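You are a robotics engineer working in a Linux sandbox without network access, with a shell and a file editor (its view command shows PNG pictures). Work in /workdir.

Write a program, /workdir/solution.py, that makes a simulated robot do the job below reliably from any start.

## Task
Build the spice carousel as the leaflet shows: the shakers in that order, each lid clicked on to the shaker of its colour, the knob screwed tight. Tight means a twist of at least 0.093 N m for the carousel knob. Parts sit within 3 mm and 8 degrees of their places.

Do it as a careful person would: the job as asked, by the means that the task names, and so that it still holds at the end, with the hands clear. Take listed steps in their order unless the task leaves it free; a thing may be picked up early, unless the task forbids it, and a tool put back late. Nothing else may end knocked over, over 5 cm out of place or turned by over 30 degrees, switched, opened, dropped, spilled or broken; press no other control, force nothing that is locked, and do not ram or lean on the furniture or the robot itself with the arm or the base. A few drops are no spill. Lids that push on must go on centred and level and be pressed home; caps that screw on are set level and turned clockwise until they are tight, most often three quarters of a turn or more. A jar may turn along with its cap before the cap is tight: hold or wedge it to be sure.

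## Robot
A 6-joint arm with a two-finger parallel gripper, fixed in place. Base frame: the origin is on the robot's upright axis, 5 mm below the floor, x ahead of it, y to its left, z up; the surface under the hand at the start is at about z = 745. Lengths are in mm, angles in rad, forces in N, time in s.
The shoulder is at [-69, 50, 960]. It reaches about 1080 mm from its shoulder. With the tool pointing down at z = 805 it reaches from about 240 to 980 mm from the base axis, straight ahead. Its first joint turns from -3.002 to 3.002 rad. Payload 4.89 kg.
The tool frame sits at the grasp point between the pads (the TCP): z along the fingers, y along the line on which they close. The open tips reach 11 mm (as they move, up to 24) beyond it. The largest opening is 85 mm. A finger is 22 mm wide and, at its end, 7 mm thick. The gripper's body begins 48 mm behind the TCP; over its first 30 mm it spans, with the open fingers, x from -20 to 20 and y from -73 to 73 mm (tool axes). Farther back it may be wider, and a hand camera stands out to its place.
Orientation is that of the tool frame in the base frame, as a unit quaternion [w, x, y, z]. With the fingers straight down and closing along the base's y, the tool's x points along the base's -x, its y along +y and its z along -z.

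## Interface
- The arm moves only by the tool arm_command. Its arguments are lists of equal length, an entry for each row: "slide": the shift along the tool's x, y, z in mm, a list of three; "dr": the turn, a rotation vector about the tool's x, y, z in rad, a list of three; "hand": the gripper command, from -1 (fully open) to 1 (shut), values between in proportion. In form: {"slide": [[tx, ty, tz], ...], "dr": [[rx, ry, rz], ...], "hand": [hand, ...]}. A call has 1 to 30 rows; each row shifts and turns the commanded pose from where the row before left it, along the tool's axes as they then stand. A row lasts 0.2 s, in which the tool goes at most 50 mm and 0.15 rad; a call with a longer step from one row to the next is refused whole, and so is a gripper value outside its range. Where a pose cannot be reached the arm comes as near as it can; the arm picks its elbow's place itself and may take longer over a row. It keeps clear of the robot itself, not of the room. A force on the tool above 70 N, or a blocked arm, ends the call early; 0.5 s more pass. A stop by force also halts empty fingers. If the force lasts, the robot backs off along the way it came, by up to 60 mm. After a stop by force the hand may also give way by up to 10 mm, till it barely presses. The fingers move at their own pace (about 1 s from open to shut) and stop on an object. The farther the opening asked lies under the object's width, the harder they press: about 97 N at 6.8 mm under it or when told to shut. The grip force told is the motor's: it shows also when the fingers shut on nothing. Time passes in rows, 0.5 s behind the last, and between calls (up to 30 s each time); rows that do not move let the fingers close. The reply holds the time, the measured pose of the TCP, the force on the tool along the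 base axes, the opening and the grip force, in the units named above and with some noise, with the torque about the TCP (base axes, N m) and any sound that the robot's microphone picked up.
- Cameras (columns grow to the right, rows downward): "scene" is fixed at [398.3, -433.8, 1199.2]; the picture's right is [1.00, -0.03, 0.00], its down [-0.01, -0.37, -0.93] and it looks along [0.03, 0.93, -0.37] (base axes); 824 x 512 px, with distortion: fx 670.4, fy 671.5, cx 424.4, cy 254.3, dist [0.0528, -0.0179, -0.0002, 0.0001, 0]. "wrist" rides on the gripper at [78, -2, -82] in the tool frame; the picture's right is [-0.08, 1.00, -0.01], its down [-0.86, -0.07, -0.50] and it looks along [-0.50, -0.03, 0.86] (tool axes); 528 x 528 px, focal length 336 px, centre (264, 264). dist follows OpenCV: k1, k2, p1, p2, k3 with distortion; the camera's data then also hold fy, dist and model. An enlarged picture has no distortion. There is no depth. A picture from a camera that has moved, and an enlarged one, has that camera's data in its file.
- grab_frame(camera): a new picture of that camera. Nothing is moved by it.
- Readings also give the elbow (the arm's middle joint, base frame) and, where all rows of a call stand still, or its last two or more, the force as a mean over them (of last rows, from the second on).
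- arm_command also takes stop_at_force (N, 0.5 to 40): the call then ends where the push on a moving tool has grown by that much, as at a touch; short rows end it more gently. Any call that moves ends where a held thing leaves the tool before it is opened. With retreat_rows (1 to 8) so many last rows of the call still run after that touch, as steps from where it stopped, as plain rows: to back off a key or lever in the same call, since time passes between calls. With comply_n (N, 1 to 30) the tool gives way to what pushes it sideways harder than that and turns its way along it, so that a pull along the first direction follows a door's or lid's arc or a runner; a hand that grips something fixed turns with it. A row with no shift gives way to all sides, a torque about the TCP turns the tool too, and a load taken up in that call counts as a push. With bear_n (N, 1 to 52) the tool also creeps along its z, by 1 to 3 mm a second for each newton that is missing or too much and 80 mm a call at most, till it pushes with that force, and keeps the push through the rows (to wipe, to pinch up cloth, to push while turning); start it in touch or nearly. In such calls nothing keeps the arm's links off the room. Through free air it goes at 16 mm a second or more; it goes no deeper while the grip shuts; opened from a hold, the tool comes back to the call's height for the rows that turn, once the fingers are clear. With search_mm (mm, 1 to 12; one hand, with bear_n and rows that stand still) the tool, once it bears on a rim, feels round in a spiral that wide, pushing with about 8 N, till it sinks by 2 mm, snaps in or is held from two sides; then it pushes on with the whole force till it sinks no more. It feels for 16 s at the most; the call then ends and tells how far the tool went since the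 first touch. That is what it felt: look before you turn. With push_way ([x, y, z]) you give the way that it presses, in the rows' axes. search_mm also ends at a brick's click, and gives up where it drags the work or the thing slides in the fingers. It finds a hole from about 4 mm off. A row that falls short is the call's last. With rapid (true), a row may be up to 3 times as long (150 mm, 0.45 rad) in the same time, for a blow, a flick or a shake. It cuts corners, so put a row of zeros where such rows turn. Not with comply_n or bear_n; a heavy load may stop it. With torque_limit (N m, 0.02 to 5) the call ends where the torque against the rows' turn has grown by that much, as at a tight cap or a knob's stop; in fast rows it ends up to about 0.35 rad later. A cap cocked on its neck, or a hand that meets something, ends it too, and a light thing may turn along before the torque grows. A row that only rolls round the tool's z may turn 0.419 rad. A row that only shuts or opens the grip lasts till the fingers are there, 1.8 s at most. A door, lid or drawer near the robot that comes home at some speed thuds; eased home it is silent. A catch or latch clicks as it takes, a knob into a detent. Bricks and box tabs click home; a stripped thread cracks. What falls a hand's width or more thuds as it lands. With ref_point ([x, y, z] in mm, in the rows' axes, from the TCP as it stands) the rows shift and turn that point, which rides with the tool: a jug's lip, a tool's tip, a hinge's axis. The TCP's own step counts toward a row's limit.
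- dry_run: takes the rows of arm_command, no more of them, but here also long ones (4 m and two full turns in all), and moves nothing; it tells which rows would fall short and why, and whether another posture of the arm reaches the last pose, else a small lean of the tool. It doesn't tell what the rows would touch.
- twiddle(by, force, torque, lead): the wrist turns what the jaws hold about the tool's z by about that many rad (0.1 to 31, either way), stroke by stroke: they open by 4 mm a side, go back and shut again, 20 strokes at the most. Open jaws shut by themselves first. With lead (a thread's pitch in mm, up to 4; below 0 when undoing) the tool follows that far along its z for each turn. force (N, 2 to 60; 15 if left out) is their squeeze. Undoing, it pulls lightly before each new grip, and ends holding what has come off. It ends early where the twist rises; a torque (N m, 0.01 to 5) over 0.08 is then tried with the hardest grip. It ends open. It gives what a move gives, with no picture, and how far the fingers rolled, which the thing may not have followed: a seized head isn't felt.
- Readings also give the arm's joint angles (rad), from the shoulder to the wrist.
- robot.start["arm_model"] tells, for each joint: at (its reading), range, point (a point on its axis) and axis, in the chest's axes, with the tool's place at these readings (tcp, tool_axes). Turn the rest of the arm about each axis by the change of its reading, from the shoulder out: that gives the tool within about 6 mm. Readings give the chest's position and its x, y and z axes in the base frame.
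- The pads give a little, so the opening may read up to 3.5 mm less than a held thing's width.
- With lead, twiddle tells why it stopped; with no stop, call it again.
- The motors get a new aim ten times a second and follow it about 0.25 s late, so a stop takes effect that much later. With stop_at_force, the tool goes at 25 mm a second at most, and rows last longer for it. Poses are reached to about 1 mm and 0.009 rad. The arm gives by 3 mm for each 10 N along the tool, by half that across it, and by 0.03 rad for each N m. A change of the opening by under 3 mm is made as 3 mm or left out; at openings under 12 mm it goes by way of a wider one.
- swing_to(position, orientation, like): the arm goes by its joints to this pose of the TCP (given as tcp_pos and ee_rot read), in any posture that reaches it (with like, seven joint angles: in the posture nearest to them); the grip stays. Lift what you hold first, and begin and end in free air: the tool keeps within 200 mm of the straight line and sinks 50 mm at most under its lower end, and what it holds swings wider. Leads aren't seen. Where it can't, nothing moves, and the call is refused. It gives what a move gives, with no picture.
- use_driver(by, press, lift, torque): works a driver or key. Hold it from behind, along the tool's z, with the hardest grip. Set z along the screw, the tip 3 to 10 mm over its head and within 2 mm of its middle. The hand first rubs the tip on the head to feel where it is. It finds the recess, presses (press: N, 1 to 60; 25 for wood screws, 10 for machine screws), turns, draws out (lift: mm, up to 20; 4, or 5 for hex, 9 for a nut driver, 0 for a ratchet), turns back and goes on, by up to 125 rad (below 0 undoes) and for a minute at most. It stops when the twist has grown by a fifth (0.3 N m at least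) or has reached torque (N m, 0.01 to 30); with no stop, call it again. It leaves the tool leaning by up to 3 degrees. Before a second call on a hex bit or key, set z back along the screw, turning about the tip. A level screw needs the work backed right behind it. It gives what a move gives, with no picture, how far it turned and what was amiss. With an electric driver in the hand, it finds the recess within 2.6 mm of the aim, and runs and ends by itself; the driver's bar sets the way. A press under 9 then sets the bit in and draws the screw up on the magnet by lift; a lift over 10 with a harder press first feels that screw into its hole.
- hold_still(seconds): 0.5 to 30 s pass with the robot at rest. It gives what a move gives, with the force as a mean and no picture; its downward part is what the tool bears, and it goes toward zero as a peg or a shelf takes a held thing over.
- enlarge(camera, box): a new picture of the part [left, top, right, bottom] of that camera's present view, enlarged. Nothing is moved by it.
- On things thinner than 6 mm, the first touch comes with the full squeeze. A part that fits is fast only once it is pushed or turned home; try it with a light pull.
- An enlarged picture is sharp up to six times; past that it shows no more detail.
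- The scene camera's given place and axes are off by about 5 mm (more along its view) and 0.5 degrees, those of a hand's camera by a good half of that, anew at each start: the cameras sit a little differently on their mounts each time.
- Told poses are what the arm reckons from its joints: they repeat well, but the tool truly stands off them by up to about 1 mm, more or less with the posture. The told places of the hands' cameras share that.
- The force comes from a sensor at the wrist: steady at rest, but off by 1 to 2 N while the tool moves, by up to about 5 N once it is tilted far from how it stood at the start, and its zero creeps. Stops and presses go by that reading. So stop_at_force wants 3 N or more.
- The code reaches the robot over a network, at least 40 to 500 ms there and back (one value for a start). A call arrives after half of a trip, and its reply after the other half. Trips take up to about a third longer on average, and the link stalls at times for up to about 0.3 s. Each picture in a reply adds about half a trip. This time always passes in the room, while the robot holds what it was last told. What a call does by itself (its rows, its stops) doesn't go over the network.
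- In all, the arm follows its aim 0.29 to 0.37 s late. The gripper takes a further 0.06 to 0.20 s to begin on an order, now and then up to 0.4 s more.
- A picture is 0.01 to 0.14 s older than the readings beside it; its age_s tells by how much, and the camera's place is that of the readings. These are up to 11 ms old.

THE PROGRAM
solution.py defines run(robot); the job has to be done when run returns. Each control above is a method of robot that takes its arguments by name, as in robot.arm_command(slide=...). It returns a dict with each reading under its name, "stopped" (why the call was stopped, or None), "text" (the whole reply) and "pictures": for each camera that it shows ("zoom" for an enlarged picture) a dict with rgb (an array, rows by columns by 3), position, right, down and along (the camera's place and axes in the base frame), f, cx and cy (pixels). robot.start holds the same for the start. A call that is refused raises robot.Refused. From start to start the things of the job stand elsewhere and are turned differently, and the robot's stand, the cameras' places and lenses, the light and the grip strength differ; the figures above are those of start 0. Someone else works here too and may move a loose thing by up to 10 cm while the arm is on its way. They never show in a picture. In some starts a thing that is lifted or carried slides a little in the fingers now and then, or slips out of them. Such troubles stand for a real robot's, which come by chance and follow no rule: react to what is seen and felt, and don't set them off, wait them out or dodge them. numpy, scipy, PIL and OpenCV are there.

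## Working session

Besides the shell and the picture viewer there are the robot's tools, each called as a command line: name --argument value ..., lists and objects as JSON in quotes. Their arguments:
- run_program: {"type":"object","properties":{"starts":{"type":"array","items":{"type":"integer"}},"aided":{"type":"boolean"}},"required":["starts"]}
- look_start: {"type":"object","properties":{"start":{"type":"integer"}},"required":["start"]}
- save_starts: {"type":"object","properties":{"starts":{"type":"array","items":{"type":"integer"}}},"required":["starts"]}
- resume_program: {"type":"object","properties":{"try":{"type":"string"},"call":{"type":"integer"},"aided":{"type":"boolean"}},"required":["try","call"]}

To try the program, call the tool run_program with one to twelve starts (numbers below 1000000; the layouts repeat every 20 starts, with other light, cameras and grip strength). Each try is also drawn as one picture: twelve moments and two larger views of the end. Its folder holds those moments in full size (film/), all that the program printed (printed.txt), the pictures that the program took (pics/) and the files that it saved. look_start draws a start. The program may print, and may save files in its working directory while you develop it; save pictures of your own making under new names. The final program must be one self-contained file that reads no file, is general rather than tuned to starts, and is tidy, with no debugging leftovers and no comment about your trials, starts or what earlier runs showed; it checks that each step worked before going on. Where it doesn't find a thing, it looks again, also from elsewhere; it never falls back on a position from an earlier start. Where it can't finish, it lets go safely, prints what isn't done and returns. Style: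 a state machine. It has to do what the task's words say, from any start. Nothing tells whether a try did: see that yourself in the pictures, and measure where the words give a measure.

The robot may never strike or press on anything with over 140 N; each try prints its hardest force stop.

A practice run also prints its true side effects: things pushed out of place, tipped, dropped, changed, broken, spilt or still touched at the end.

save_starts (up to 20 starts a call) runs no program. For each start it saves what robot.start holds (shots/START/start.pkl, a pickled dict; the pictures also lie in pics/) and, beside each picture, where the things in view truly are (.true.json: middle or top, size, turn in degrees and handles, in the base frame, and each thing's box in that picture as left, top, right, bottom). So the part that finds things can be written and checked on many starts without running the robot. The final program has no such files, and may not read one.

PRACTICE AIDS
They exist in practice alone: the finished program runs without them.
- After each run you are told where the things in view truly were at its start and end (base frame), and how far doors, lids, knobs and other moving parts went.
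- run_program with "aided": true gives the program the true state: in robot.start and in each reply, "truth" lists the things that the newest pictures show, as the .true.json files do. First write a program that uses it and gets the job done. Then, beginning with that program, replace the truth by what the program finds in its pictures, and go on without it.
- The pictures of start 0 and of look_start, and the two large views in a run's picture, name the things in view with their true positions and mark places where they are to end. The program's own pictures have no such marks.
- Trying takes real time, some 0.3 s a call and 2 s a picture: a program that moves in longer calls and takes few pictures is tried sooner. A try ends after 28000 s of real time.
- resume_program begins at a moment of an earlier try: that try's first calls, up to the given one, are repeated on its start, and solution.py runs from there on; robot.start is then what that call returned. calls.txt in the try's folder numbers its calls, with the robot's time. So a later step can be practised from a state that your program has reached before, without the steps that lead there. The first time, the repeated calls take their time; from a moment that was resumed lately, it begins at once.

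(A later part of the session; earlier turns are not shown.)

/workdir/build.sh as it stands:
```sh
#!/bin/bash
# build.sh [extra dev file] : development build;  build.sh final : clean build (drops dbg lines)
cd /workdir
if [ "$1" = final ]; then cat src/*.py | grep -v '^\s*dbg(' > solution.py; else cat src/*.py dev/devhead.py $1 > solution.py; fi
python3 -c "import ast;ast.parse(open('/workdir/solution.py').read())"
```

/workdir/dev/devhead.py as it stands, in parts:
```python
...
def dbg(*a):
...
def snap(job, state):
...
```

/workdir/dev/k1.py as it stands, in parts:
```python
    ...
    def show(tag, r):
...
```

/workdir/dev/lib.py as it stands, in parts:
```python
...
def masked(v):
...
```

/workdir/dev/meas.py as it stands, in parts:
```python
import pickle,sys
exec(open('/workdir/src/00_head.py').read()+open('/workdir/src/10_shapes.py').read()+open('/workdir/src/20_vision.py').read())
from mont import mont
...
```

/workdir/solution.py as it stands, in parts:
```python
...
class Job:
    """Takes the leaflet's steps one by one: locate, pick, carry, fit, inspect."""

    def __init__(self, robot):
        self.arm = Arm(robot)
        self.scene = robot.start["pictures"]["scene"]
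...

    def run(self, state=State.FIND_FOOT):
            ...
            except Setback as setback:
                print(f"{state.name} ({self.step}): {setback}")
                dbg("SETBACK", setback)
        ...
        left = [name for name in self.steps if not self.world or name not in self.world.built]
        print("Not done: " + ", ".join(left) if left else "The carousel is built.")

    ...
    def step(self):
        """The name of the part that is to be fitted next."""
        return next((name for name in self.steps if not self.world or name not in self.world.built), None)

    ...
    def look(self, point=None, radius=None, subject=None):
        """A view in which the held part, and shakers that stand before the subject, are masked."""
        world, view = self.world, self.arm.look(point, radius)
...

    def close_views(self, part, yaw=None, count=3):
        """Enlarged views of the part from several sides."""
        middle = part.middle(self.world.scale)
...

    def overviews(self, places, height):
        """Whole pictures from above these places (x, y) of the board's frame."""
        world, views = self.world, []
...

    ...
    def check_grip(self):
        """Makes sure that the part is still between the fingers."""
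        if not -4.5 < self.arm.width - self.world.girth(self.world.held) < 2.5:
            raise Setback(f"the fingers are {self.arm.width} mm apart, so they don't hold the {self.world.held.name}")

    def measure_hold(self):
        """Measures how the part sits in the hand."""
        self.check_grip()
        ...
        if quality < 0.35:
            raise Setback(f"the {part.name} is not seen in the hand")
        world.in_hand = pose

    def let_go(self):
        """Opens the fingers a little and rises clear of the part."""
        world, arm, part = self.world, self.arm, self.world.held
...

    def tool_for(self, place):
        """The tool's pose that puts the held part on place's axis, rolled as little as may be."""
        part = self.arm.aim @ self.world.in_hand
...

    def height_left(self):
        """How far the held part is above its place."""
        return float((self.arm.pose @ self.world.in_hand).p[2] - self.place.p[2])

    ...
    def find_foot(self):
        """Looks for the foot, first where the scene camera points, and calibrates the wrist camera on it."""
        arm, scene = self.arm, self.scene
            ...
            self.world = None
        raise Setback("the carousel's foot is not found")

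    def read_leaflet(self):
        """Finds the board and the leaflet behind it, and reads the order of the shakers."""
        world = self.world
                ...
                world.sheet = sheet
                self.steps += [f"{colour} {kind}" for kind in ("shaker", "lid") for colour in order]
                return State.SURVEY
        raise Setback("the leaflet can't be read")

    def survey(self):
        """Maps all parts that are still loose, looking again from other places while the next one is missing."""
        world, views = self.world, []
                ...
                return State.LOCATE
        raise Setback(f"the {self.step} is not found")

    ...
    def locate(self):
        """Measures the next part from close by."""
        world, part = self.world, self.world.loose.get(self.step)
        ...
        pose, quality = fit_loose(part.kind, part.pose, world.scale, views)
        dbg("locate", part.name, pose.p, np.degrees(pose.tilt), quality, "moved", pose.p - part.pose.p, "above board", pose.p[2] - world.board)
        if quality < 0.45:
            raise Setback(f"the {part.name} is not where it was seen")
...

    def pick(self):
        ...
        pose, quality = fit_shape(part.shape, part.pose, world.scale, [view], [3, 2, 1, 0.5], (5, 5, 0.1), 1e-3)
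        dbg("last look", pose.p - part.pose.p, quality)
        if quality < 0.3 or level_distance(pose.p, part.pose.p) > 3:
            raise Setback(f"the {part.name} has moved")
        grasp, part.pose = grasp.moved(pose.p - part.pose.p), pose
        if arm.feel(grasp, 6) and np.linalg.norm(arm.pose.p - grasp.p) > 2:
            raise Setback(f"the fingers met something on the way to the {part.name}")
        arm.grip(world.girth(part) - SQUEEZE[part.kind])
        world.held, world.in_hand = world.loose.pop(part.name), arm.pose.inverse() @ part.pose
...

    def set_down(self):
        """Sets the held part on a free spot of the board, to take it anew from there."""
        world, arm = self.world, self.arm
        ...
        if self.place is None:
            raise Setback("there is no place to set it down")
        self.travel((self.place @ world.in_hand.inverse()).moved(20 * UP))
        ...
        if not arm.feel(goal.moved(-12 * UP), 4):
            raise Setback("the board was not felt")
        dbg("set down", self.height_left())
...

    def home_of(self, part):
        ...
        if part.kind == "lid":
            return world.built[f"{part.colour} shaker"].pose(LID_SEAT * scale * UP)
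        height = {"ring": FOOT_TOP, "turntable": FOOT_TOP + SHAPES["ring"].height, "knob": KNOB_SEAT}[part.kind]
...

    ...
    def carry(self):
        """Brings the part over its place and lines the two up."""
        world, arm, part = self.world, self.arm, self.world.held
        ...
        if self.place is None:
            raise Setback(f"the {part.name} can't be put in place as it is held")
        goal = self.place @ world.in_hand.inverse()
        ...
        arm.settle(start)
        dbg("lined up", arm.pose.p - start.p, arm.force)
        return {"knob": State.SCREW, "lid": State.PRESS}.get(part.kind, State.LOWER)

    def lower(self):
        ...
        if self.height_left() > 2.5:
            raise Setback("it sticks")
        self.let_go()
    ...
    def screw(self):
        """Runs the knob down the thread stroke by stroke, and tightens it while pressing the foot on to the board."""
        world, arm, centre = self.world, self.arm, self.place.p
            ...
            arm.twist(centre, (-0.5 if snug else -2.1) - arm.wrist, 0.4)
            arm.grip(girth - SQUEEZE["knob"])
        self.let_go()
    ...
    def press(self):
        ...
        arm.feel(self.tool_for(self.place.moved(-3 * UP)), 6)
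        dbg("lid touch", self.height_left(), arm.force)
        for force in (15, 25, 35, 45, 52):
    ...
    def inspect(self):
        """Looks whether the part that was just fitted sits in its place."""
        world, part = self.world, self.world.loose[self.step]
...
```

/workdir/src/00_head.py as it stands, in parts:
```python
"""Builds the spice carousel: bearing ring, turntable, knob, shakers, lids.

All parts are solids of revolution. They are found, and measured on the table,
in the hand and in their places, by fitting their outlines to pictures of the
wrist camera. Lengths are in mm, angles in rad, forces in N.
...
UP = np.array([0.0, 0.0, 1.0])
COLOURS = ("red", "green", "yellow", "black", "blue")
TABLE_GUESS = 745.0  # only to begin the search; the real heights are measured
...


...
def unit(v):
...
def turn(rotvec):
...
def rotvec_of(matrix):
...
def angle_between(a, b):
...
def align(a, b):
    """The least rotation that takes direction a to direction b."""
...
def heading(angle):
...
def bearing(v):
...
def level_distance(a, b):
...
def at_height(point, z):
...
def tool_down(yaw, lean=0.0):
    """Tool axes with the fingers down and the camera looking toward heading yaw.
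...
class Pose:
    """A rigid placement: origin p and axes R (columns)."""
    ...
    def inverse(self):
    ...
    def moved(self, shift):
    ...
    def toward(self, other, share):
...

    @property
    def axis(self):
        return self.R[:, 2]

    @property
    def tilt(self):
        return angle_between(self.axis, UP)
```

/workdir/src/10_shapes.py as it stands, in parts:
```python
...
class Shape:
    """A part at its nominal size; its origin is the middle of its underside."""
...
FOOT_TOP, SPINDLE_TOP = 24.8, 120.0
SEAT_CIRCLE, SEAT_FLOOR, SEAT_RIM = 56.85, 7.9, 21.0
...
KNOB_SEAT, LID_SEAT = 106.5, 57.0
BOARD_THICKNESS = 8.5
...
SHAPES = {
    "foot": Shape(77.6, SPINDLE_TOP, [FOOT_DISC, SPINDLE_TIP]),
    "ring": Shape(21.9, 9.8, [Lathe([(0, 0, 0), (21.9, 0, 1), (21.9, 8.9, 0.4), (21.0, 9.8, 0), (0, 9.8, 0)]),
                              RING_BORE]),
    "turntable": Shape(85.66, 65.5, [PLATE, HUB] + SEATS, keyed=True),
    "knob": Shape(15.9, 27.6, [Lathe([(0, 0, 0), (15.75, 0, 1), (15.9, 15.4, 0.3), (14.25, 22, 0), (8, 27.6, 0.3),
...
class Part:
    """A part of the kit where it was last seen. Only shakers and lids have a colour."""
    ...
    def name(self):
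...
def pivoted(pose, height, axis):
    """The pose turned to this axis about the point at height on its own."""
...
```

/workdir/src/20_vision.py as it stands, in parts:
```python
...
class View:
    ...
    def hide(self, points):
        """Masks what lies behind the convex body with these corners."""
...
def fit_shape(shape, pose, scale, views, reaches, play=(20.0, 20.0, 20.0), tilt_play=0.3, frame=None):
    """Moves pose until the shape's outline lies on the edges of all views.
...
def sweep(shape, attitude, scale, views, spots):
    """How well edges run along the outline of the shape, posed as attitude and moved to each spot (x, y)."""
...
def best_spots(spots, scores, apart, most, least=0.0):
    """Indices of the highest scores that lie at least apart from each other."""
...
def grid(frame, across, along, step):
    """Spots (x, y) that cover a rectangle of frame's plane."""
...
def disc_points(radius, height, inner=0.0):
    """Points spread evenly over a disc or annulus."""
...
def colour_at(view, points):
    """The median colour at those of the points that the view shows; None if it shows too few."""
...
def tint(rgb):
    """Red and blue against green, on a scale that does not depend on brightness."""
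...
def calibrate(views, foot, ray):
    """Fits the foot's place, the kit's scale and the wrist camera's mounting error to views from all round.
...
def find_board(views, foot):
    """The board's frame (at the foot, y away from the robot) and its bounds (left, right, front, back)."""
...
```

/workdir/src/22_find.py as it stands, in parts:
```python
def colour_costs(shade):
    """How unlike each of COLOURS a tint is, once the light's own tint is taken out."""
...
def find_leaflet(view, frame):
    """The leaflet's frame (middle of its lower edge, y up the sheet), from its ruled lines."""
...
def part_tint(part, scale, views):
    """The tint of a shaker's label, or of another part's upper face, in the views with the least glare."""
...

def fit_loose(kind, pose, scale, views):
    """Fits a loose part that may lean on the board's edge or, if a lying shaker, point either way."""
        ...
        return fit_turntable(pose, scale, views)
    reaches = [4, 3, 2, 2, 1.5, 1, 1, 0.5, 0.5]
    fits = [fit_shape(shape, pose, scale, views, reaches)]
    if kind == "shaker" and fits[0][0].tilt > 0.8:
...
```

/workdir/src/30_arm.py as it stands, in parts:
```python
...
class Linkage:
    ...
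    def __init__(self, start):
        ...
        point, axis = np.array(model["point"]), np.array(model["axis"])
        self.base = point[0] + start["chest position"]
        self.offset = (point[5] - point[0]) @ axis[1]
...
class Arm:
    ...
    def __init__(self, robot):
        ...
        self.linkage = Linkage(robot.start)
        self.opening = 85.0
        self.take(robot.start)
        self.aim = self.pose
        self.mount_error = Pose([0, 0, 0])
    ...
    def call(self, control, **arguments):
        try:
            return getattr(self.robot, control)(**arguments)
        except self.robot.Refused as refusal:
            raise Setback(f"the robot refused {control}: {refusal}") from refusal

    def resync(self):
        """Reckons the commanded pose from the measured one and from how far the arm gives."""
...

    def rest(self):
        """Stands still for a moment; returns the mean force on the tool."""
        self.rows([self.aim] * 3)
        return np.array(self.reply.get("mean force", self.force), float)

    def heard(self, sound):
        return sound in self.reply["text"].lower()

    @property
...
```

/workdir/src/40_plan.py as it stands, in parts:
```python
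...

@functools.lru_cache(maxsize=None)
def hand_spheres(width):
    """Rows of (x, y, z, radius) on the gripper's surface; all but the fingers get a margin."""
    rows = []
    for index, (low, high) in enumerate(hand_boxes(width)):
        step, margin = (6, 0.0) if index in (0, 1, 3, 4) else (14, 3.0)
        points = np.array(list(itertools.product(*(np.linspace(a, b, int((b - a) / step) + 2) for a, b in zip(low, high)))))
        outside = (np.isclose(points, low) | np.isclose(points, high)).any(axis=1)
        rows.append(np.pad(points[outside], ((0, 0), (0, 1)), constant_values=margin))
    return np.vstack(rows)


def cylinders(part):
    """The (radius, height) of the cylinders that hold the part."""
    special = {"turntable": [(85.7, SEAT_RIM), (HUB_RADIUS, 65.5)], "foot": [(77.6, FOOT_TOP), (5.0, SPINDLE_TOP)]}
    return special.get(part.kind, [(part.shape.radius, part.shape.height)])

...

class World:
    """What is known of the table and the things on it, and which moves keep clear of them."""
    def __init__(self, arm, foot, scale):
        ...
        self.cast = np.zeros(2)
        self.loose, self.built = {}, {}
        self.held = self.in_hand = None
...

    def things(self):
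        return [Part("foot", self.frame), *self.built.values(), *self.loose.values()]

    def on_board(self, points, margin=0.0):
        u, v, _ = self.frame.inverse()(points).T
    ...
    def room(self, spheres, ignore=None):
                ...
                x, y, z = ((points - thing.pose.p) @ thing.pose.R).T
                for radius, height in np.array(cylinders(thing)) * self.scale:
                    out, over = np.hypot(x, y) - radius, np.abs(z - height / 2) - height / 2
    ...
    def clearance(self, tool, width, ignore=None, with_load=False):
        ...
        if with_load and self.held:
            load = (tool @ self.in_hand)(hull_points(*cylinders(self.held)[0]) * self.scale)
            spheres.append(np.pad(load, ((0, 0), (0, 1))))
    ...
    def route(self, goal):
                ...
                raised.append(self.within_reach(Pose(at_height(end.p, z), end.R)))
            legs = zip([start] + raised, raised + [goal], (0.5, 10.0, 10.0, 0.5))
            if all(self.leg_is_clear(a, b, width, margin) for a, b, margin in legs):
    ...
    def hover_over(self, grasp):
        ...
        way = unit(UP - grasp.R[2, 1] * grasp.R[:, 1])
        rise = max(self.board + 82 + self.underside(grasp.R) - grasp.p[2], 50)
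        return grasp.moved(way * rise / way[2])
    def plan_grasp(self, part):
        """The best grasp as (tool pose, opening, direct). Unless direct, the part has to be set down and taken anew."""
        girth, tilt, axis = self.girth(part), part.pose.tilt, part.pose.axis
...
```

```bash
cd /workdir && python3 - <<'EOF'
def sub(f,a,b,n=1):
    s=open(f).read(); assert s.count(a)>=1,(f,a); open(f,'w').write(s.replace(a,b) if n==0 else s.replace(a,b,n))
P='src/40_plan.py'
sub(P,'''class World:''','''@functools.lru_cache(maxsize=None)
def skin_points(kind):
    """Points all over the body of a part, close enough that the spindle can't pass between them."""
    radius, height = cylinders(kind)[0]
    return np.array([r * heading(a) + h * UP for r in np.linspace(radius, 0, int(radius / 8) + 2)
                     for a in np.linspace(0, 2 * np.pi, int(0.8 * r) + 1)
                     for h in np.linspace(0, height, int(height / 12) + 2) if r == radius or h in (0, height)])


class World:''')
sub(P,'''def cylinders(part):
    """The (radius, height) of the cylinders that hold the part."""''','''def cylinders(kind):
    """The (radius, height) of the cylinders that hold a part."""''')
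sub(P,"special.get(part.kind, [(part.shape.radius, part.shape.height)])","special.get(kind, [(SHAPES[kind].radius, SHAPES[kind].height)])")
sub(P,"cylinders(thing))","cylinders(thing.kind))")
sub(P,"hull_points(*cylinders(self.held)[0]) * self.scale","skin_points(self.held.kind) * self.scale",0)
sub(P,"self.loose, self.built = {}, {}",'self.loose, self.built = {}, {"foot": Part("foot", foot)}')
sub(P,'''    def things(self):
        return [Part("foot", self.frame), *self.built.values(), *self.loose.values()]
''','''    @property
    def centre(self):
        return self.built["foot"].pose.p

    def things(self):
        return [*self.built.values(), *self.loose.values()]

    def headroom(self, point):
        """The height above which hand and load are clear of what may stand near point."""
        return self.board + (150 if level_distance(point, self.centre) < 100 else 82)
''')
sub(P,"rise = max(self.board + 82 + self.underside(grasp.R) - grasp.p[2], 50)","rise = max(self.headroom(grasp.p) + self.underside(grasp.R) - grasp.p[2], 40)")
sub(P,"(0.5, 10.0, 10.0, 0.5)","(0.5, 12.0, 12.0, 0.5)")
A='src/30_arm.py'
sub(A,'''        try:
            return getattr(self.robot, control)(**arguments)
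        except self.robot.Refused as refusal:
            raise Setback(f"the robot refused {control}: {refusal}") from refusal
''','''        try:
            reply = getattr(self.robot, control)(**arguments)
        except self.robot.Refused as refusal:
            raise Setback(f"the robot refused {control}: {refusal}") from refusal
        sounds = " ".join(line for line in reply["text"].splitlines() if line.startswith("heard"))
        self.heard_click |= "snap" in sounds or "click" in sounds
        return reply
''')
sub(A,'''        self.opening = 85.0
''','''        self.opening = 85.0
        self.heard_click = False
''')
sub(A,'''    def rest(self):
        """Stands still for a moment; returns the mean force on the tool."""
        self.rows([self.aim] * 3)
        return np.array(self.reply.get("mean force", self.force), float)

    def heard(self, sound):
        return sound in self.reply["text"].lower()
''','''    def bear(self, force):
        """Pushes along the fingers with that force."""
        self.rows([self.aim] * 6, bear_n=force)
''')
EOF
cat > src/50_job.py <<'EOF'
# ----------------------------------------------------------- state machine

class State(enum.Enum):
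    FIND_FOOT = enum.auto()
    READ_LEAFLET = enum.auto()
    SURVEY = enum.auto()
    LOCATE = enum.auto()
    PICK = enum.auto()
    SET_DOWN = enum.auto()
    CARRY = enum.auto()
    LOWER = enum.auto()
    SCREW = enum.auto()
    PRESS = enum.auto()
    INSPECT = enum.auto()
    RECOVER = enum.auto()
    GIVE_UP = enum.auto()
    FINISH = enum.auto()
    DONE = enum.auto()


class Job:
    """Takes the leaflet's steps one by one: locate, pick, carry, fit, inspect.

    Each state is the method of its name. It returns the next state, or raises a Setback.
    """

    def __init__(self, robot):
        self.arm = Arm(robot)
        self.scene = robot.start["pictures"]["scene"]
        self.world = self.seats = self.place = None
        self.steps = ["foot", "ring", "turntable", "knob"]
        self.fastened = set()
        self.setbacks = collections.defaultdict(list)
        self.set_downs = collections.Counter()

    def run(self, state=State.FIND_FOOT):
        while state is not State.DONE:
            dbg("STATE", state.name, self.step, self.arm.reply["clock"], snap(self, state))
            try:
                state = getattr(self, state.name.lower())()
            except Setback as setback:
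                print(f"{state.name} ({self.step}): {setback}")
                dbg("SETBACK", state.name, self.step, setback)
                state = self.after_setback(state)
        print("Not done: " + ", ".join(self.steps_left) if self.steps_left else "The carousel is built.")

    def after_setback(self, state):
        if state in (State.GIVE_UP, State.FINISH):
            return State(state.value + 1)
        self.setbacks[self.step].append(state)
        return State.RECOVER if len(self.setbacks[self.step]) < MOST_SETBACKS else State.GIVE_UP

    @property
    def steps_left(self):
        return [name for name in self.steps if not self.world or name not in self.world.built]

    @property
    def step(self):
        """The name of the part that is to be fitted next."""
        return next(iter(self.steps_left), None)

    # ------------------------------------------------------ moving and looking

    def travel(self, goal):
        self.arm.move_freely(*self.world.route(goal))
        if self.world.held:
            self.check_grip()

    def rise(self):
        """Lifts the hand straight up, clear of what it has worked on."""
        world, arm = self.world, self.arm
        height = world.headroom(arm.aim.p) + world.underside(arm.aim.R) + 3 - arm.aim.p[2]
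        if height > 0:
            arm.move_freely(arm.aim.moved(min(height, 10) * UP), world.within_reach(arm.aim.moved(height * UP)), pace=15.0)

    def look(self, point=None, radius=None, subject=None):
        """A view in which the held part, and shakers that stand before the subject, are masked."""
        world, view = self.world, self.arm.look(point, radius)
        if world.held and subject is not world.held:
            view.hide((self.arm.pose @ world.in_hand)(skin_points(world.held.kind) * (world.scale + 0.06)))
        if subject and subject is not world.held:
            depth = np.linalg.norm(subject.middle(world.scale) - view.camera.p) + subject.shape.radius - 21
            for thing in world.things():
                if (thing.kind == "shaker" and level_distance(thing.middle(world.scale), subject.middle(world.scale)) > 25
                        and 60 < np.linalg.norm(thing.middle(world.scale) - view.camera.p) < depth):
                    view.hide(thing.pose((hull_points(21.5, 46) + 16 * UP) * world.scale))
        return view

    def close_views(self, part, yaw=None, count=3):
        """Enlarged views of the part from several sides."""
        middle = part.middle(self.world.scale)
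        radius = np.hypot(part.shape.radius, part.shape.height / 2) + 12
        yaw = bearing(middle) if yaw is None else yaw
        views = []
        for ahead, aside in ((0.33, -0.36), (0.33, 0.36), (0.15, 0.0))[:count]:
            self.travel(self.world.viewpoint(middle, yaw, 165 + 1.3 * radius, ahead + 0.001 * radius, aside))
            views.append(self.look(middle, radius, part))
        return views

    def overviews(self, places, height):
        """Whole pictures from above these places (x, y) of the board's frame."""
        world, views = self.world, []
        R = tool_down(bearing(world.frame.R[:, 1]))
        for u, v in places:
            tool = world.within_reach(Pose(world.frame([u, v, height]) - R @ self.arm.mount.p, R))
            if world.clearance(tool, self.arm.width) > 25:
                self.travel(tool)
                views.append(self.look())
        return views

    def colour_of(self, part, views):
        shade = part_tint(part, self.world.scale, views)
        dbg("tint", part.name, None if shade is None else shade - self.world.cast)
        return None if shade is None else COLOURS[int(colour_costs(shade - self.world.cast).argmin())]

    def track_carousel(self, yaw=None):
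        """Measures where the carousel stands and how its turntable has spun; looks round if it has been moved."""
        world, scale = self.world, self.world.scale
        base = world.built.get("turntable", world.built["foot"])
        pose, quality = fit_base(base, scale, self.close_views(base, yaw, 2))
        dbg("track", base.name, pose.p - base.pose.p, np.degrees(rotvec_of(pose.R @ base.pose.R.T)[2]), quality)
        if quality < 0.28:
            u, v, _ = world.frame.inverse()(world.centre)
            views = self.overviews([(u - 110, v - 150), (u + 110, v - 150)], 430)
            world.shift_carousel(base, find_base(base, scale, views))
            pose, quality = fit_base(base, scale, self.close_views(base, yaw, 2))
            dbg("track again", pose.p, quality)
        if quality < 0.22:
            raise Setback("the carousel is not seen")
        world.shift_carousel(base, pose)

    # ---------------------------------------------------------------- holding

    def holds_part(self):
        return bool(self.world.held) and -4.5 < self.arm.width - self.world.girth(self.world.held) < 2.5

    def check_grip(self):
        if not self.holds_part():
            raise Setback(f"the fingers are {self.arm.width} mm apart, so they don't hold the {self.world.held.name}")

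    def measure_hold(self):
        """Measures how the part sits in the hand."""
        self.check_grip()
        world, arm, part = self.world, self.arm, self.world.held
        part.pose = arm.pose @ world.in_hand
        view = self.look(part.middle(world.scale), np.hypot(part.shape.radius, part.shape.height / 2) + 6, part)
        pose, part.quality = fit_held(part.shape, arm.pose, world.in_hand, world.scale, view)
        dbg("hold", part.name, world.in_hand.p, world.in_hand.axis, "->", pose.p, pose.axis, part.quality, arm.width, world.girth(part))
        if part.quality < SEEN:
            raise Setback(f"the {part.name} is not seen in the hand")
        world.in_hand = pose

    def let_go(self):
        """Opens the fingers a little and rises clear of the part."""
        world, arm, part = self.world, self.arm, self.world.held
        part.pose = arm.pose @ world.in_hand
        world.held, world.loose[part.name] = None, part
        arm.grip(world.girth(part) + 10)
        self.rise()

    def tool_for(self, place):
        """The tool's pose that puts the held part on place's axis, rolled as little as may be."""
        part = self.arm.aim @ self.world.in_hand
        return Pose(place.p, align(part.axis, place.axis) @ part.R) @ self.world.in_hand.inverse()

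    def height_left(self):
        """How far the held part is above its place."""
        return float((self.arm.pose @ self.world.in_hand).p[2] - self.place.p[2])

    def home_of(self, part):
        """Where the middle of the part's underside ends up."""
        world, scale = self.world, self.world.scale
        if part.kind == "shaker":
            seat = SEAT_CIRCLE * heading(self.seats.index(part.colour) * 2 * np.pi / 5) + SEAT_FLOOR * UP
            return world.built["turntable"].pose(seat * scale)
        if part.kind == "lid":
            return world.built[f"{part.colour} shaker"].pose(LID_SEAT * scale * UP)
        height = {"ring": FOOT_TOP, "turntable": FOOT_TOP + SHAPES["ring"].height, "knob": KNOB_SEAT}[part.kind]
        return world.centre + height * scale * UP

    def is_home(self, part, proud=0.0):
        """Whether the part is in its place, or at most proud above it. The turntable may have spun a little."""
        home, centre, p = self.home_of(part), self.world.centre, part.pose.p
        return (abs(level_distance(p, centre) - level_distance(home, centre)) < 2.8 and level_distance(p, home) < 9
                and -3.5 < p[2] - home[2] < 2.2 + proud and part.pose.tilt < 0.1)

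    def plan_place(self):
        """Chooses how the held part is turned in its place; returns the tool's pose for it."""
        world, part = self.world, self.world.held
        spins = np.arange(5) * 2 * np.pi / 5 - np.pi / 2 if part.kind == "turntable" else np.arange(48) * np.pi / 24
        places = [Pose(self.home_of(part), world.frame.R @ turn(spin * UP)) for spin in spins]
        self.place = world.plan_placing(part, world.in_hand, places)
        if self.place is None:
            raise Setback(f"the {part.name} can't be put in place as it is held")
        return self.place @ world.in_hand.inverse()

    # ------------------------------------------------------------------ states

    def find_foot(self):
        """Looks for the foot, first where the scene camera points, and calibrates the wrist camera on it."""
        arm, scene = self.arm, self.scene
        middle = scene["position"] + scene["along"] * (TABLE_GUESS + 85 - scene["position"][2]) / scene["along"][2]
        height = TABLE_GUESS + 415
        arm.mount_error = Pose([0, 0, 0])
        arm.move_freely(Pose(at_height(arm.aim.p, height), arm.aim.R))
        for swing, radius in ((0, 600), (0.2, 520), (0.6, 620), (1.1, 600), (-0.2, 720), (-0.6, 620), (-1.1, 600)):
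            yaws = np.linspace(bearing(arm.aim.p), bearing(middle) + swing, 4)[1:]
            arm.move_freely(*(Pose(radius * heading(yaw) + height * UP, tool_down(yaw)) for yaw in yaws))
            first = arm.look()
            foot, _ = find_foot(first, Pose(arm.pose.p, turn(UP * (yaws[-1] - np.pi / 2))), TABLE_GUESS)
            if foot is None:
                continue
            world, views, aim = World(arm, foot, 1.0), [], foot.p + 40 * UP
            for roll, ahead, aside, lean in ((0, 0.3, 0, 0), (1.5, 0.35, 0.2, 0), (0, 0.35, 0, -0.5),
                                             (-1.5, 0.35, -0.2, 0), (0, 0.3, 0, 0.45)):
                tool = world.within_reach(world.stance(aim, bearing(aim) + roll, 310, ahead, aside, lean))
                if world.clearance(tool, arm.width) > 25:
                    arm.move_freely(*world.route(tool))
                    views.append(arm.look(aim, 100))
            if len(views) < 4:
                continue
            foot, scale, error, quality = calibrate(views, foot, unit(foot.p - first.camera.p))
            dbg("cal", foot.p, scale * 100, error.p, np.degrees(rotvec_of(error.R)), quality, len(views))
            if quality > SEEN:
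                arm.mount_error = error
                self.world = World(arm, foot, scale)
                return State.READ_LEAFLET
        raise Setback("the carousel's foot is not found")

    def read_leaflet(self):
        """Finds the board and the leaflet behind it, and reads the order of the shakers."""
        world = self.world
        world.frame, world.bounds = find_board(self.overviews([(-230, -190), (230, -190)], 430), world.frame)
        for shift, distance, lean in ((0, 400, -0.6), (60, 370, -0.5), (-60, 440, -0.7), (120, 420, -0.4)):
            aim = world.frame([0, 225, 120])
            tool = world.stance(aim, bearing(world.frame.R[:, 1]), distance, 0.2, 0, lean)
            self.travel(tool.moved(shift * world.frame.R[:, 0]))
            view = self.look(aim, 215)
            sheet = find_leaflet(view, world.frame)
            order, seats = read_leaflet(view, sheet) if sheet else (None, None)
            if order and seats:
                world.sheet, self.seats = sheet, seats
                self.steps += [f"{colour} {kind}" for kind in ("shaker", "lid") for colour in order]
                return State.SURVEY
        raise Setback("the leaflet can't be read")

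    def survey(self):
        """Maps all parts that are still loose, looking again from other places while the next one is missing."""
        views = []
        rounds = (([(-270, -50), (-270, -270), (-50, -270), (170, -270), (390, -270), (390, -50), (170, -50), (-50, -50)], 420),
                  ([(-420, 40), (-420, -180), (-160, -360), (-160, -160), (60, -160), (60, -360), (280, -360),
                    (280, -160), (560, -330), (560, -150), (560, 60), (340, 80)], 370))
        self.arm.opening = 85.0
        for places, height in rounds:
            views += self.overviews(places, height)
            self.world.map_parts(views, self.steps_left)
            if self.step in self.world.loose:
                return State.LOCATE
        raise Setback(f"the {self.step} is not found")

    def locate(self):
        """Measures the next part from close by."""
        world, part = self.world, self.world.loose.get(self.step)
        if part is None:
            return State.SURVEY
        self.arm.opening = 85.0
        if part.kind == "turntable":  # once in the hand, it hides the foot
            self.track_carousel()
        views = self.close_views(part)
        pose, quality = fit_loose(part.kind, part.pose, world.scale, views)
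        dbg("locate", part.name, pose.p, np.degrees(pose.tilt), quality, "moved", pose.p - part.pose.p, "above board", pose.p[2] - world.board)
        part.pose = pivoted(pose, 0.8 * part.shape.height, UP) if pose.tilt * part.shape.radius < 2 else pose
        if quality < 0.45 or (part.colour and self.colour_of(part, views) != part.colour):
            del world.loose[part.name]
            raise Setback(f"the {part.name} is not where it was seen")
        if part.kind == "lid" and self.is_home(part, LID_TRAVEL):
            return State.INSPECT if part.name in self.fastened else State.PRESS
        return State.INSPECT if part.kind != "knob" and self.is_home(part) else State.PICK

    def pick(self):
        """Grasps the next part and lifts it."""
        world, arm, part = self.world, self.arm, self.world.loose[self.step]
        grasp, opening, direct = world.plan_grasp(part)
        dbg("grasp", grasp.p, "slant", np.degrees(angle_between(grasp.axis, -UP)), "roll", world.awkwardness(grasp), opening, direct, world.clearance(grasp, opening, part))
        arm.opening = opening
        hover = world.hover_over(grasp)
        self.travel(hover)
        view = self.look(part.middle(world.scale), part.shape.radius + 25, part)
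        pose, quality = fit_shape(part.shape, part.pose, world.scale, [view], [3, 2, 1, 0.5], (5, 5, 0.1), 1e-3)
        dbg("last look", pose.p - part.pose.p, quality)
        if quality < 0.3 or level_distance(pose.p, part.pose.p) > 3:
            raise Setback(f"the {part.name} has moved")
        grasp, part.pose = grasp.moved(pose.p - part.pose.p), pose
        if arm.feel(grasp, 6) and np.linalg.norm(arm.pose.p - grasp.p) > 2.5:
            del world.loose[part.name]
            raise Setback(f"the fingers met something on the way to the {part.name}")
        arm.grip(world.girth(part) - SQUEEZE[part.kind])
        world.held, world.in_hand = world.loose.pop(part.name), arm.pose.inverse() @ part.pose
        self.check_grip()
        if part.kind == "knob" and self.is_home(part, KNOB_TRAVEL):
            self.place = Pose(self.home_of(part))
            return State.SCREW
        hover = world.hover_over(grasp)
        arm.move_freely(arm.aim.toward(hover, 0.1), hover, pace=20.0)
        self.measure_hold()
        return State.CARRY if direct else State.SET_DOWN

    def set_down(self):
        """Sets the held part on a free spot of the board, to take it anew from there."""
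        world, arm = self.world, self.arm
        self.place = world.plan_rest(world.held, world.in_hand)
        if self.place is None:
            raise Setback("there is no place to set it down")
        self.travel((self.place @ world.in_hand.inverse()).moved(25 * UP))
        if world.held.quality >= SEEN:
            self.measure_hold()
        goal = self.tool_for(self.place)
        arm.move_freely(goal.moved(18 * UP), pace=10.0)
        if not arm.feel(goal.moved(-14 * UP), 4):
            raise Setback("the board was not felt")
        dbg("set down", self.height_left())
        self.let_go()
        self.set_downs[self.step] += 1
        return State.LOCATE if self.set_downs[self.step] < MOST_SETBACKS else State.GIVE_UP

    def carry(self):
        """Brings the part over its place and lines the two up."""
        world, arm, part = self.world, self.arm, self.world.held
        yaw = bearing(-self.plan_place().R[:, 0])
        if part.kind == "lid":
            shaker = world.built[f"{part.colour} shaker"]
            views = self.close_views(shaker, yaw, 2)
            pose, quality = fit_shape(shaker.shape, shaker.pose, world.scale, views, NARROWING, (4, 4, 1), 0.004)
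            dbg("base", shaker.name, pose.p - shaker.pose.p, quality, self.colour_of(shaker, views))
            if quality < SEEN:
                raise Setback(f"the {shaker.name} is not seen")
            shaker.pose = pose
        elif part.kind != "turntable":
            self.track_carousel(yaw)
        self.plan_place()
        entry = {"shaker": SEAT_RIM - SEAT_FLOOR, "lid": SHAPES["shaker"].height - LID_SEAT}
        top = self.place.p[2] + entry[part.kind] * world.scale if part.colour else world.board + SPINDLE_TOP * world.scale
        above = Pose(at_height(self.place.p, top), self.place.R)
        self.travel((above @ world.in_hand.inverse()).moved(20 * UP))
        self.measure_hold()
        start = self.tool_for(above.moved(4 * UP))
        arm.move_freely(start, pace=6.0)
        arm.settle(start)
        dbg("lined up", arm.pose.p - start.p, arm.force)
        return State.LOWER

    def lower(self):
        """Lowers the part down the spindle, into its seat or on to its shaker, until it rests there."""
        arm, kind = self.arm, self.world.held.kind
        arm.heard_click = False
        touched = arm.feel(self.tool_for(self.place.moved(-9 * UP)), 8)
        dbg("lowered", self.height_left(), arm.force)
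        self.check_grip()
        if not arm.heard_click:
            if not touched:
                raise Setback("its seat was not felt")
            if self.height_left() > 2.8 + {"knob": KNOB_TRAVEL, "lid": LID_TRAVEL}.get(kind, 0):
                raise Setback("it sticks")
        if kind == "knob":
            return State.SCREW
        self.let_go()
        return State.PRESS if kind == "lid" else State.INSPECT

    def screw(self):
        """Runs the knob down the thread stroke by stroke, and tightens it while pressing the foot on to the board."""
        world, arm, knob = self.world, self.arm, self.world.held
        centre = (arm.aim @ world.in_hand).p
        snug = False
        for _ in range(18):
            if snug:
                arm.bear(15)
                if arm.twist(centre, 0.6, 0.02, bear_n=15, torque_limit=TIGHTENING_TORQUE):
                    self.fastened.add(knob.name)
                    break
                snug = False
            else:
                snug = arm.twist(centre, max(2.1 - arm.wrist, 0.1), 0.145, bear_n=4, torque_limit=0.05)
            dbg("stroke", self.height_left(), arm.wrist, arm.force)
            height = arm.pose.p[2]
            arm.grip(world.girth(knob) + 8)
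            arm.resync()
            arm.move_freely(Pose(at_height(centre, height), align(arm.aim.axis, -UP) @ arm.aim.R))
            arm.twist(centre, (-0.5 if snug else -2.1) - arm.wrist, 0.4)
            arm.grip(world.girth(knob) - SQUEEZE["knob"])
            self.check_grip()
        dbg("screwed", self.height_left())
        self.let_go()
        if knob.name not in self.fastened:
            raise Setback("the knob does not get tight")
        return State.INSPECT

    def press(self):
        """Pushes the lid home with the shut finger tips, harder and harder until it clicks."""
        world, arm, lid = self.world, self.arm, self.world.loose[self.step]
        top = at_height(lid.pose.p, self.home_of(lid)[2] + lid.shape.height * world.scale)
        touch = Pose(top + tip_reach(0) * UP, align(arm.aim.axis, -UP) @ arm.aim.R)
        if not arm.heard_click:
            arm.grip(0)
            self.travel(touch.moved(12 * UP))
            if not arm.feel(touch.moved(-7 * UP), 5):
                raise Setback("the lid was not felt")
            dbg("lid touch", arm.pose.p - touch.p)
            for force in (15, 20, 25, 30, 35, 40, 45, 52):
                if not arm.heard_click:
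                    arm.bear(force)
                    dbg("pressed", force, arm.pose.p - touch.p, arm.force)
            arm.move_freely(touch.moved(6 * UP), pace=6.0)
            dbg("lid touch after", arm.feel(touch.moved(-7 * UP), 5), arm.pose.p - touch.p)
            self.rise()
        if not arm.heard_click:
            raise Setback("the lid did not click")
        self.fastened.add(lid.name)
        arm.heard_click = False
        return State.INSPECT

    def inspect(self):
        """Looks whether the part that was just fitted sits in its place."""
        world, part = self.world, self.world.loose[self.step]
        part.pose = Pose(self.home_of(part), align(part.pose.axis, UP) @ part.pose.R)
        self.arm.opening = 85.0
        views = self.close_views(part, count=2)
        part.pose, quality = fit_shape(part.shape, part.pose, world.scale, views, NARROWING, tilt_play=0.05)
        dbg("inspect", part.name, part.pose.p - self.home_of(part), np.degrees(part.pose.tilt), quality)
        if quality < SEEN or not self.is_home(part):
            raise Setback(f"the {part.name} does not sit in its place")
        part.pose = pivoted(part.pose, 0.7 * part.shape.height, UP)
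        if part.kind == "turntable":  # its first seat is the one at the front
            part.pose = min((part.pose @ Pose([0, 0, 0], turn(k * 2 * np.pi / 5 * UP)) for k in range(5)),
                            key=lambda pose: pose.R[:, 0] @ world.frame.R[:, 1])
        world.built[part.name] = world.loose.pop(part.name)
        return State.LOCATE if self.step else State.FINISH

    def recover(self):
        """Gets the hand clear after a setback, and takes the step up again from where things now are."""
        world, arm, failed = self.world, self.arm, self.setbacks[self.step]
        if world is None:
            return State.FIND_FOOT
        if world.held and not self.holds_part():
            world.held = None
            arm.grip(arm.width + 12)
        elif world.held and failed[-1] is State.SCREW:
            self.let_go()
        self.rise()
        if self.seats is None:
            return State.READ_LEAFLET
        if world.held and (world.held.quality < SEEN or len(failed) % 2 == 0):
            return State.SET_DOWN
        if world.held and world.held.kind == "lid":
            self.track_carousel()
        return State.CARRY if world.held else State.LOCATE

    def give_up(self):
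        """Puts down what the hand still holds."""
        if self.world and self.holds_part():
            self.rise()
            self.set_down()
        return State.FINISH

    def finish(self):
        """Takes the open hand away from the work."""
        world, arm = self.world, self.arm
        if world:
            if self.holds_part():
                arm.feel(Pose(at_height(arm.aim.p, world.board), arm.aim.R), 4)
                self.let_go()
            world.held = None
            self.rise()
            arm.opening = 85.0
            self.travel(world.stance(world.centre, bearing(world.centre), 450, 0.5))
        return State.DONE


EOF
python3 - <<'EOF'
def sub(f,a,b,n=1):
    s=open(f).read(); assert s.count(a)>=1,(f,a); open(f,'w').write(s.replace(a,b) if n==0 else s.replace(a,b,n))
import os; os.chdir('/workdir')
sub('src/00_head.py','''SQUEEZE = {"ring": 4.5, "turntable": 6.0, "knob": 6.0, "shaker": 4.5, "lid": 5.0}  # opening asked under the width
''','''SQUEEZE = 5.5  # how far the opening asked lies under a part's width
TIGHTENING_TORQUE = 0.2  # N m; the knob needs 0.093, and the reading is noisy
MOST_SETBACKS = 8  # in one step of the leaflet
SEEN = 0.35  # the share of a part's outline that has to lie on edges
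NARROWING = (4, 3, 2, 2, 1.5, 1, 1, 0.5, 0.5)  # how far from an outline its edges are sought, round by round
''')
sub('src/50_job.py','SQUEEZE[part.kind]','SQUEEZE'); sub('src/50_job.py','SQUEEZE["knob"]','SQUEEZE')
sub('src/50_job.py','-4.5 < self.arm.width','-3.8 < self.arm.width')
sub('src/40_plan.py','''    def on_board(self''','''    def shift_carousel(self, base, pose):
        """Moves all that is built along with its base, the foot or the turntable."""
        spin = turn(rotvec_of(pose.R @ base.pose.R.T) * UP)
        shift = Pose(at_height(pose.p, base.pose.p[2]), spin) @ Pose(-base.pose.p)
        for part in self.built.values():
            part.pose = shift @ part.pose

    def map_parts(self, views, wanted):
        """Replaces what is known of the loose parts by what these overviews show."""
        paper = [colour_at(view, self.sheet(disc_points(4, 0) + [x, 20, 0])) for view in views for x in (-190, -10, 112)]
        if any(rgb is not None for rgb in paper):
            self.cast = np.median([tint(rgb) for rgb in paper if rgb is not None], axis=0)
        spots = busy_spots(views, grid(self.frame, (-480, 750), (-400, 330), 3.0), self.board + 15)
        u, v, _ = self.frame.inverse()(np.pad(spots, ((0, 0), (0, 1)))).T
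        sheet = self.frame.inverse()(self.sheet.p)
        spots = spots[(np.linalg.norm(spots - self.centre[:2], axis=1) > 85) & ((np.abs(u - sheet[0]) > 215) | (v < sheet[1]))]
        self.loose = {}
        turntable = find_turntable(views, spots, self.board, self.scale) if "turntable" in wanted else None
        if turntable:
            self.loose["turntable"] = turntable
            spots = spots[np.linalg.norm(spots - turntable.pose.p[:2], axis=1) > 88]
        self.loose.update(find_small_parts(views, spots, (self.board, self.board - BOARD_THICKNESS), self.scale,
                                           self.frame, self.cast, [name for name in wanted if name != "turntable"]))
        dbg("map", "; ".join(f"{n} {p.middle(self.scale).round()} t{np.degrees(p.pose.tilt):.0f} q{p.quality:.2f}" for n, p in self.loose.items()), "MISSING" * (len(wanted) - len(self.loose)))

    def on_board(self''')
sub('src/22_find.py','''def fit_loose(''','''def fit_base(base, scale, views):
    """Fits the carousel's foot, or the turntable on it, near where it stood."""
    if base.kind == "turntable":
        return fit_turntable(base.pose, scale, views, play=(4, 4, 1), tilt_play=0.004)
    return fit_shape(base.shape, base.pose, scale, views, NARROWING, (4, 4, 1), 0.002)


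def find_base(base, scale, views):
    """The likeliest pose of the carousel's foot or turntable after it has been pushed aside."""
    shape = Shape(base.shape.radius, base.shape.height, base.shape.surfaces[:2])
    shifts = grid(Pose([0, 0, 0]), (-130, 131), (-130, 131), 2.5)
    guesses = [base.pose.moved([*shifts[i], 0]) for i in best_spots(shifts, sweep(shape, base.pose, scale, views, shifts), 15, 4)]
    fits = [fit_base(Part(base.kind, guess), scale, views) for guess in guesses]
    return max(fits + [(base.pose, 0.2)], key=lambda fit: fit[1])[0]


def fit_loose(''')
sub('src/22_find.py','''    reaches = [4, 3, 2, 2, 1.5, 1, 1, 0.5, 0.5]
''','')
sub('src/22_find.py','views, reaches','views, NARROWING',0)
EOF
cat > dev/rep.py <<'EOF'
import sys,glob,re,os,pickle,numpy as np
n=int(sys.argv[1])
for d in sorted(glob.glob(f'/workdir/runs/{n:03d}_*'),key=lambda d:int(d.split('start')[1])):
    if not os.path.exists(d+'/dbg.txt'): print(d,'no dbg'); continue
    L=open(d+'/dbg.txt').read().split('\n')
    def nums(key,idx):
        o=[]
        for l in L:
            m=re.match(r'\[\d+\] '+key,l)
            if m: o.append(float(re.findall(r'-?\d+\.?\d*',l[m.end():])[idx]))
        return np.array(o or [np.nan])
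    snaps=[re.search(r"bear_n': (\d+)",l).group(1) if 'bear_n' in l else 'low' for l in L if 'heard: snap' in l]
    clock=[l for l in L if ' STATE ' in l][-1].split()[-1]
    print('==',os.path.basename(d),open(d+'/printed.txt').read().strip().split('\n')[-1][:40],'| t',clock,L[-2][-26:],'| minq loc %.2f last %.2f hold %.2f track %.2f base %.2f insp %.2f'%(nums('locate',4).min(),nums('last look',3).min(),nums('hold',-3).min(),nums('track',-1).min(),nums('base',3).min(),nums('inspect',-1).min()),'| snaps',*snaps,'| strokes',sum(' stroke ' in l for l in L),'setdowns',sum('STATE SET_DOWN' in l for l in L))
    for l in L:
        if 'SETBACK' in l or 'Error' in l or 'track again' in l or ('heard' in l and 'snap' not in l): print('   ',l[:170])
        if 'MISSING' in l: print('   ',l[:8],'MISSING',l.count('MISSING'))
EOF
./build.sh
```

```text
(no output)
```

run_program --starts '[0,1,12,13]' --aided true

```text
start 0: the program ran to its end; ended at 130 s after 58 calls; force stops 0; side effects: carousel bearing is still touched; picture: runs/011_start0/film.png
truly, at the start (base frame, mm): bearing ring middle [715.0, 339.0, 759.0], turned 139.0 degrees; spice turntable middle [344.0, 631.0, 787.0], turned -119.0 degrees; red paprika shaker middle [397.0, 258.0, 778.0], turned 119.0 degrees; green marjoram shaker middle [680.0, 281.0, 787.0], turned 74.0 degrees; yellow caraway shaker middle [639.0, 121.0, 787.0], turned 107.0 degrees; black pepper shaker middle [551.0, 273.0, 787.0], turned 149.0 degrees; blue garlic shaker middle [655.0, 404.0, 787.0], turned -23.0 degrees; red shaker lid middle [445.0, 307.0, 761.0], turned -163.0 degrees; green shaker lid middle [523.0, 193.0, 761.0], turned -33.0 degrees; yellow shaker lid middle [382.0, 332.0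, 761.0], turned -148.0 degrees; black shaker lid middle [546.0, 140.0, 761.0], turned -172.0 degrees; blue shaker lid middle [303.0, 425.0, 761.0], turned 25.0 degrees; carousel knob middle [201.0, 592.0, 768.0], turned -85.0 degrees
truly, at the end (base frame, mm): bearing ring middle [494.0, 450.0, 784.0], turned 161.0 degrees; spice turntable middle [344.0, 631.0, 787.0], turned -119.0 degrees; red paprika shaker middle [397.0, 258.0, 778.0], turned 119.0 degrees; green marjoram shaker middle [680.0, 281.0, 787.0], turned 74.0 degrees; yellow caraway shaker middle [639.0, 121.0, 787.0], turned 107.0 degrees; black pepper shaker middle [551.0, 273.0, 787.0], turned 149.0 degrees; blue garlic shaker middle [655.0, 404.0, 787.0], turned -23.0 degrees; red shaker lid middle [445.0, 307.0, 761.0], turned -163.0 degrees; green shaker lid middle [523.0, 193.0, 761.0], turned -33.0 degrees; yellow shaker lid middle [382.0, 332.0, 761.0], turned -148.0 degrees; black shaker lid middle [546.0, 140.0, 761.0], turned -172.0 degrees; blue shaker lid middle [303.0, 425.0, 761.0], turned 25.0 degrees; carousel knob middle [201.0, 592.0, 768.0], turned -85.0 degrees; carousel foot middle [494.0, 450.0, 814.0], turned -49.0 degrees; carousel parts board middle [480.0, 438.0, 749.0], turned -49.0 degrees; spice carousel leaflet middle [687.0, 618.0, 878.0], turned -50.0 degrees
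CRASH

start 1: the program ran to its end; ended at 145 s after 58 calls; force stops 0; side effects: carousel bearing is still touched; picture: runs/011_start1/film.png
truly, at the start (base frame, mm): bearing ring middle [149.0, 606.0, 747.0], turned 65.0 degrees; spice turntable middle [242.0, 818.0, 777.0], turned 9.0 degrees; red paprika shaker middle [610.0, 400.0, 777.0], turned 137.0 degrees; green marjoram shaker middle [340.0, 399.0, 757.0], turned -31.0 degrees; yellow caraway shaker middle [523.0, 529.0, 777.0], turned -90.0 degrees; black pepper shaker middle [579.0, 601.0, 777.0], turned -48.0 degrees; blue garlic shaker middle [753.0, 431.0, 757.0], turned 56.0 degrees; red shaker lid middle [342.0, 486.0, 753.0], turned 73.0 degrees; green shaker lid middle [721.0, 576.0, 752.0], turned -6.0 degrees; yellow shaker lid middle [396.0, 502.0, 753.0], turned 123.0 degrees; black shaker lid middle [477.0, 420.0, 753.0], turned -102.0 degrees; blue shaker lid middle [559.0, 362.0, 753.0], turned 39.0 degrees; carousel knob middle [242.0, 551.0, 759.0], turned 152.0 degrees; carousel foot middle [412.0, 639.0, 803.0], turned -38.0 degrees; carousel parts board middle [400.0, 624.0, 741.0], turned -38.0 degrees
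truly, at the end (base frame, mm): bearing ring middle [412.0, 639.0, 774.0], turned 72.0 degrees; spice turntable middle [242.0, 818.0, 777.0], turned 9.0 degrees; red paprika shaker middle [610.0, 400.0, 777.0], turned 137.0 degrees; green marjoram shaker middle [340.0, 399.0, 757.0], turned -31.0 degrees; yellow caraway shaker middle [523.0, 529.0, 777.0], turned -90.0 degrees; black pepper shaker middle [579.0, 601.0, 777.0], turned -48.0 degrees; blue garlic shaker middle [753.0, 431.0, 757.0], turned 56.0 degrees; red shaker lid middle [342.0, 486.0, 753.0], turned 73.0 degrees; green shaker lid middle [721.0, 576.0, 752.0], turned -6.0 degrees; yellow shaker lid middle [396.0, 502.0, 753.0], turned 123.0 degrees; black shaker lid middle [477.0, 420.0, 753.0], turned -102.0 degrees; blue shaker lid middle [559.0, 362.0, 753.0], turned 39.0 degrees; carousel knob middle [242.0, 551.0, 759.0], turned 152.0 degrees; carousel foot middle [412.0, 639.0, 803.0], turned -38.0 degrees; carousel parts board middle [400.0, 624.0, 741.0], turned -38.0 degrees; spice carousel leaflet middle [567.0, 836.0, 870.0], turned -38.0 degrees
CRASH

start 12: the program ran to its end; ended at 128 s after 56 calls; force stops 0; side effects: carousel bearing is still touched; picture: runs/011_start12/film.png
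truly, at the start (base frame, mm): bearing ring middle [553.0, -117.0, 744.0], turned 13.0 degrees; spice turntable middle [658.0, 305.0, 771.0], turned 96.0 degrees; red paprika shaker middle [546.0, -211.0, 771.0], turned 152.0 degrees; green marjoram shaker middle [678.0, -96.0, 771.0], turned -108.0 degrees; yellow caraway shaker middle [417.0, -172.0, 751.0], turned 98.0 degrees; black pepper shaker middle [848.0, -287.0, 750.0], turned -95.0 degrees; blue garlic shaker middle [670.0, -340.0, 762.0], turned -82.0 degrees; red shaker lid middle [488.0, 162.0, 746.0], turned 23.0 degrees; green shaker lid middle [464.0, -209.0, 743.0], turned 139.0 degrees; yellow shaker lid middle [492.0, 321.0, 746.0], turned -133.0 degrees; black shaker lid middle [738.0, -342.0, 737.0], turned 27.0 degrees; blue shaker lid middle [608.0, -325.0, 744.0], turned -98.0 degrees; carousel knob middle [472.0, 36.0, 752.0], turned -114.0 degrees; carousel foot middle [646.0, 15.0, 797.0], turned -88.0 degrees; carousel parts board middle [626.0, 14.0, 735.0], turned -88.0 degrees; spice carousel leaflet middle [896.0, 23.0, 863.0], turned -88.0 degrees
truly, at the end (base frame, mm): bearing ring middle [646.0, 14.0, 768.0], turned 20.0 degrees; spice turntable middle [658.0, 305.0, 771.0], turned 96.0 degrees; red paprika shaker middle [546.0, -211.0, 771.0], turned 152.0 degrees; green marjoram shaker middle [678.0, -96.0, 771.0], turned -108.0 degrees; yellow caraway shaker middle [417.0, -172.0, 751.0], turned 98.0 degrees; black pepper shaker middle [848.0, -287.0, 750.0], turned -95.0 degrees; blue garlic shaker middle [670.0, -340.0, 762.0], turned -82.0 degrees; red shaker lid middle [488.0, 162.0, 746.0], turned 23.0 degrees; green shaker lid middle [464.0, -209.0, 743.0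], turned 139.0 degrees; yellow shaker lid middle [492.0, 321.0, 746.0], turned -133.0 degrees; black shaker lid middle [738.0, -342.0, 737.0], turned 27.0 degrees; blue shaker lid middle [608.0, -325.0, 744.0], turned -98.0 degrees; carousel knob middle [472.0, 36.0, 752.0], turned -114.0 degrees; carousel foot middle [646.0, 15.0, 797.0], turned -88.0 degrees; carousel parts board middle [626.0, 14.0, 735.0], turned -88.0 degrees; spice carousel leaflet middle [896.0, 23.0, 863.0], turned -88.0 degrees
CRASH

start 13: the program ran to its end; ended at 122 s after 58 calls; force stops 0; side effects: carousel bearing is still touched; picture: runs/011_start13/film.png
truly, at the start (base frame, mm): bearing ring middle [236.0, 532.0, 756.0], turned -166.0 degrees; spice turntable middle [323.0, 719.0, 787.0], turned 24.0 degrees; red paprika shaker middle [574.0, 214.0, 767.0], turned -32.0 degrees; green marjoram shaker middle [784.0, 471.0, 788.0], turned 54.0 degrees; yellow caraway shaker middle [507.0, 346.0, 788.0], turned -113.0 degrees; black pepper shaker middle [766.0, 403.0, 788.0], turned 62.0 degrees; blue garlic shaker middle [914.0, 457.0, 767.0], turned -101.0 degrees; red shaker lid middle [697.0, 412.0, 762.0], turned 101.0 degrees; green shaker lid middle [531.0, 417.0, 762.0], turned -173.0 degrees; yellow shaker lid middle [417.0, 411.0, 762.0], turned 47.0 degrees; black shaker lid middle [576.0, 381.0, 762.0], turned 32.0 degrees; blue shaker lid middle [580.0, 482.0, 762.0], turned 36.0 degrees; carousel knob middle [369.0, 473.0, 768.0], turned 57.0 degrees
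truly, at the end (base frame, mm): bearing ring middle [500.0, 569.0, 784.0], turned -167.0 degrees; spice turntable middle [323.0, 719.0, 787.0], turned 24.0 degrees; red paprika shaker middle [574.0, 214.0, 767.0], turned -32.0 degrees; green marjoram shaker middle [784.0, 471.0, 788.0], turned 54.0 degrees; yellow caraway shaker middle [507.0, 346.0, 788.0], turned -113.0 degrees; black pepper shaker middle [766.0, 403.0, 788.0], turned 62.0 degrees; blue garlic shaker middle [914.0, 457.0, 767.0], turned -101.0 degrees; red shaker lid middle [697.0, 412.0, 762.0], turned 101.0 degrees; green shaker lid middle [531.0, 417.0, 762.0], turned -173.0 degrees; yellow shaker lid middle [417.0, 411.0, 762.0], turned 47.0 degrees; black shaker lid middle [576.0, 381.0, 762.0], turned 32.0 degrees; blue shaker lid middle [580.0, 482.0, 762.0], turned 36.0 degrees; carousel knob middle [369.0, 473.0, 768.0], turned 57.0 degrees; carousel foot middle [500.0, 569.0, 814.0], turned -38.0 degrees; carousel parts board middle [488.0, 553.0, 750.0], turned -38.0 degrees; spice carousel leaflet middle [654.0, 765.0, 879.0], turned -38.0 degrees
CRASH
```

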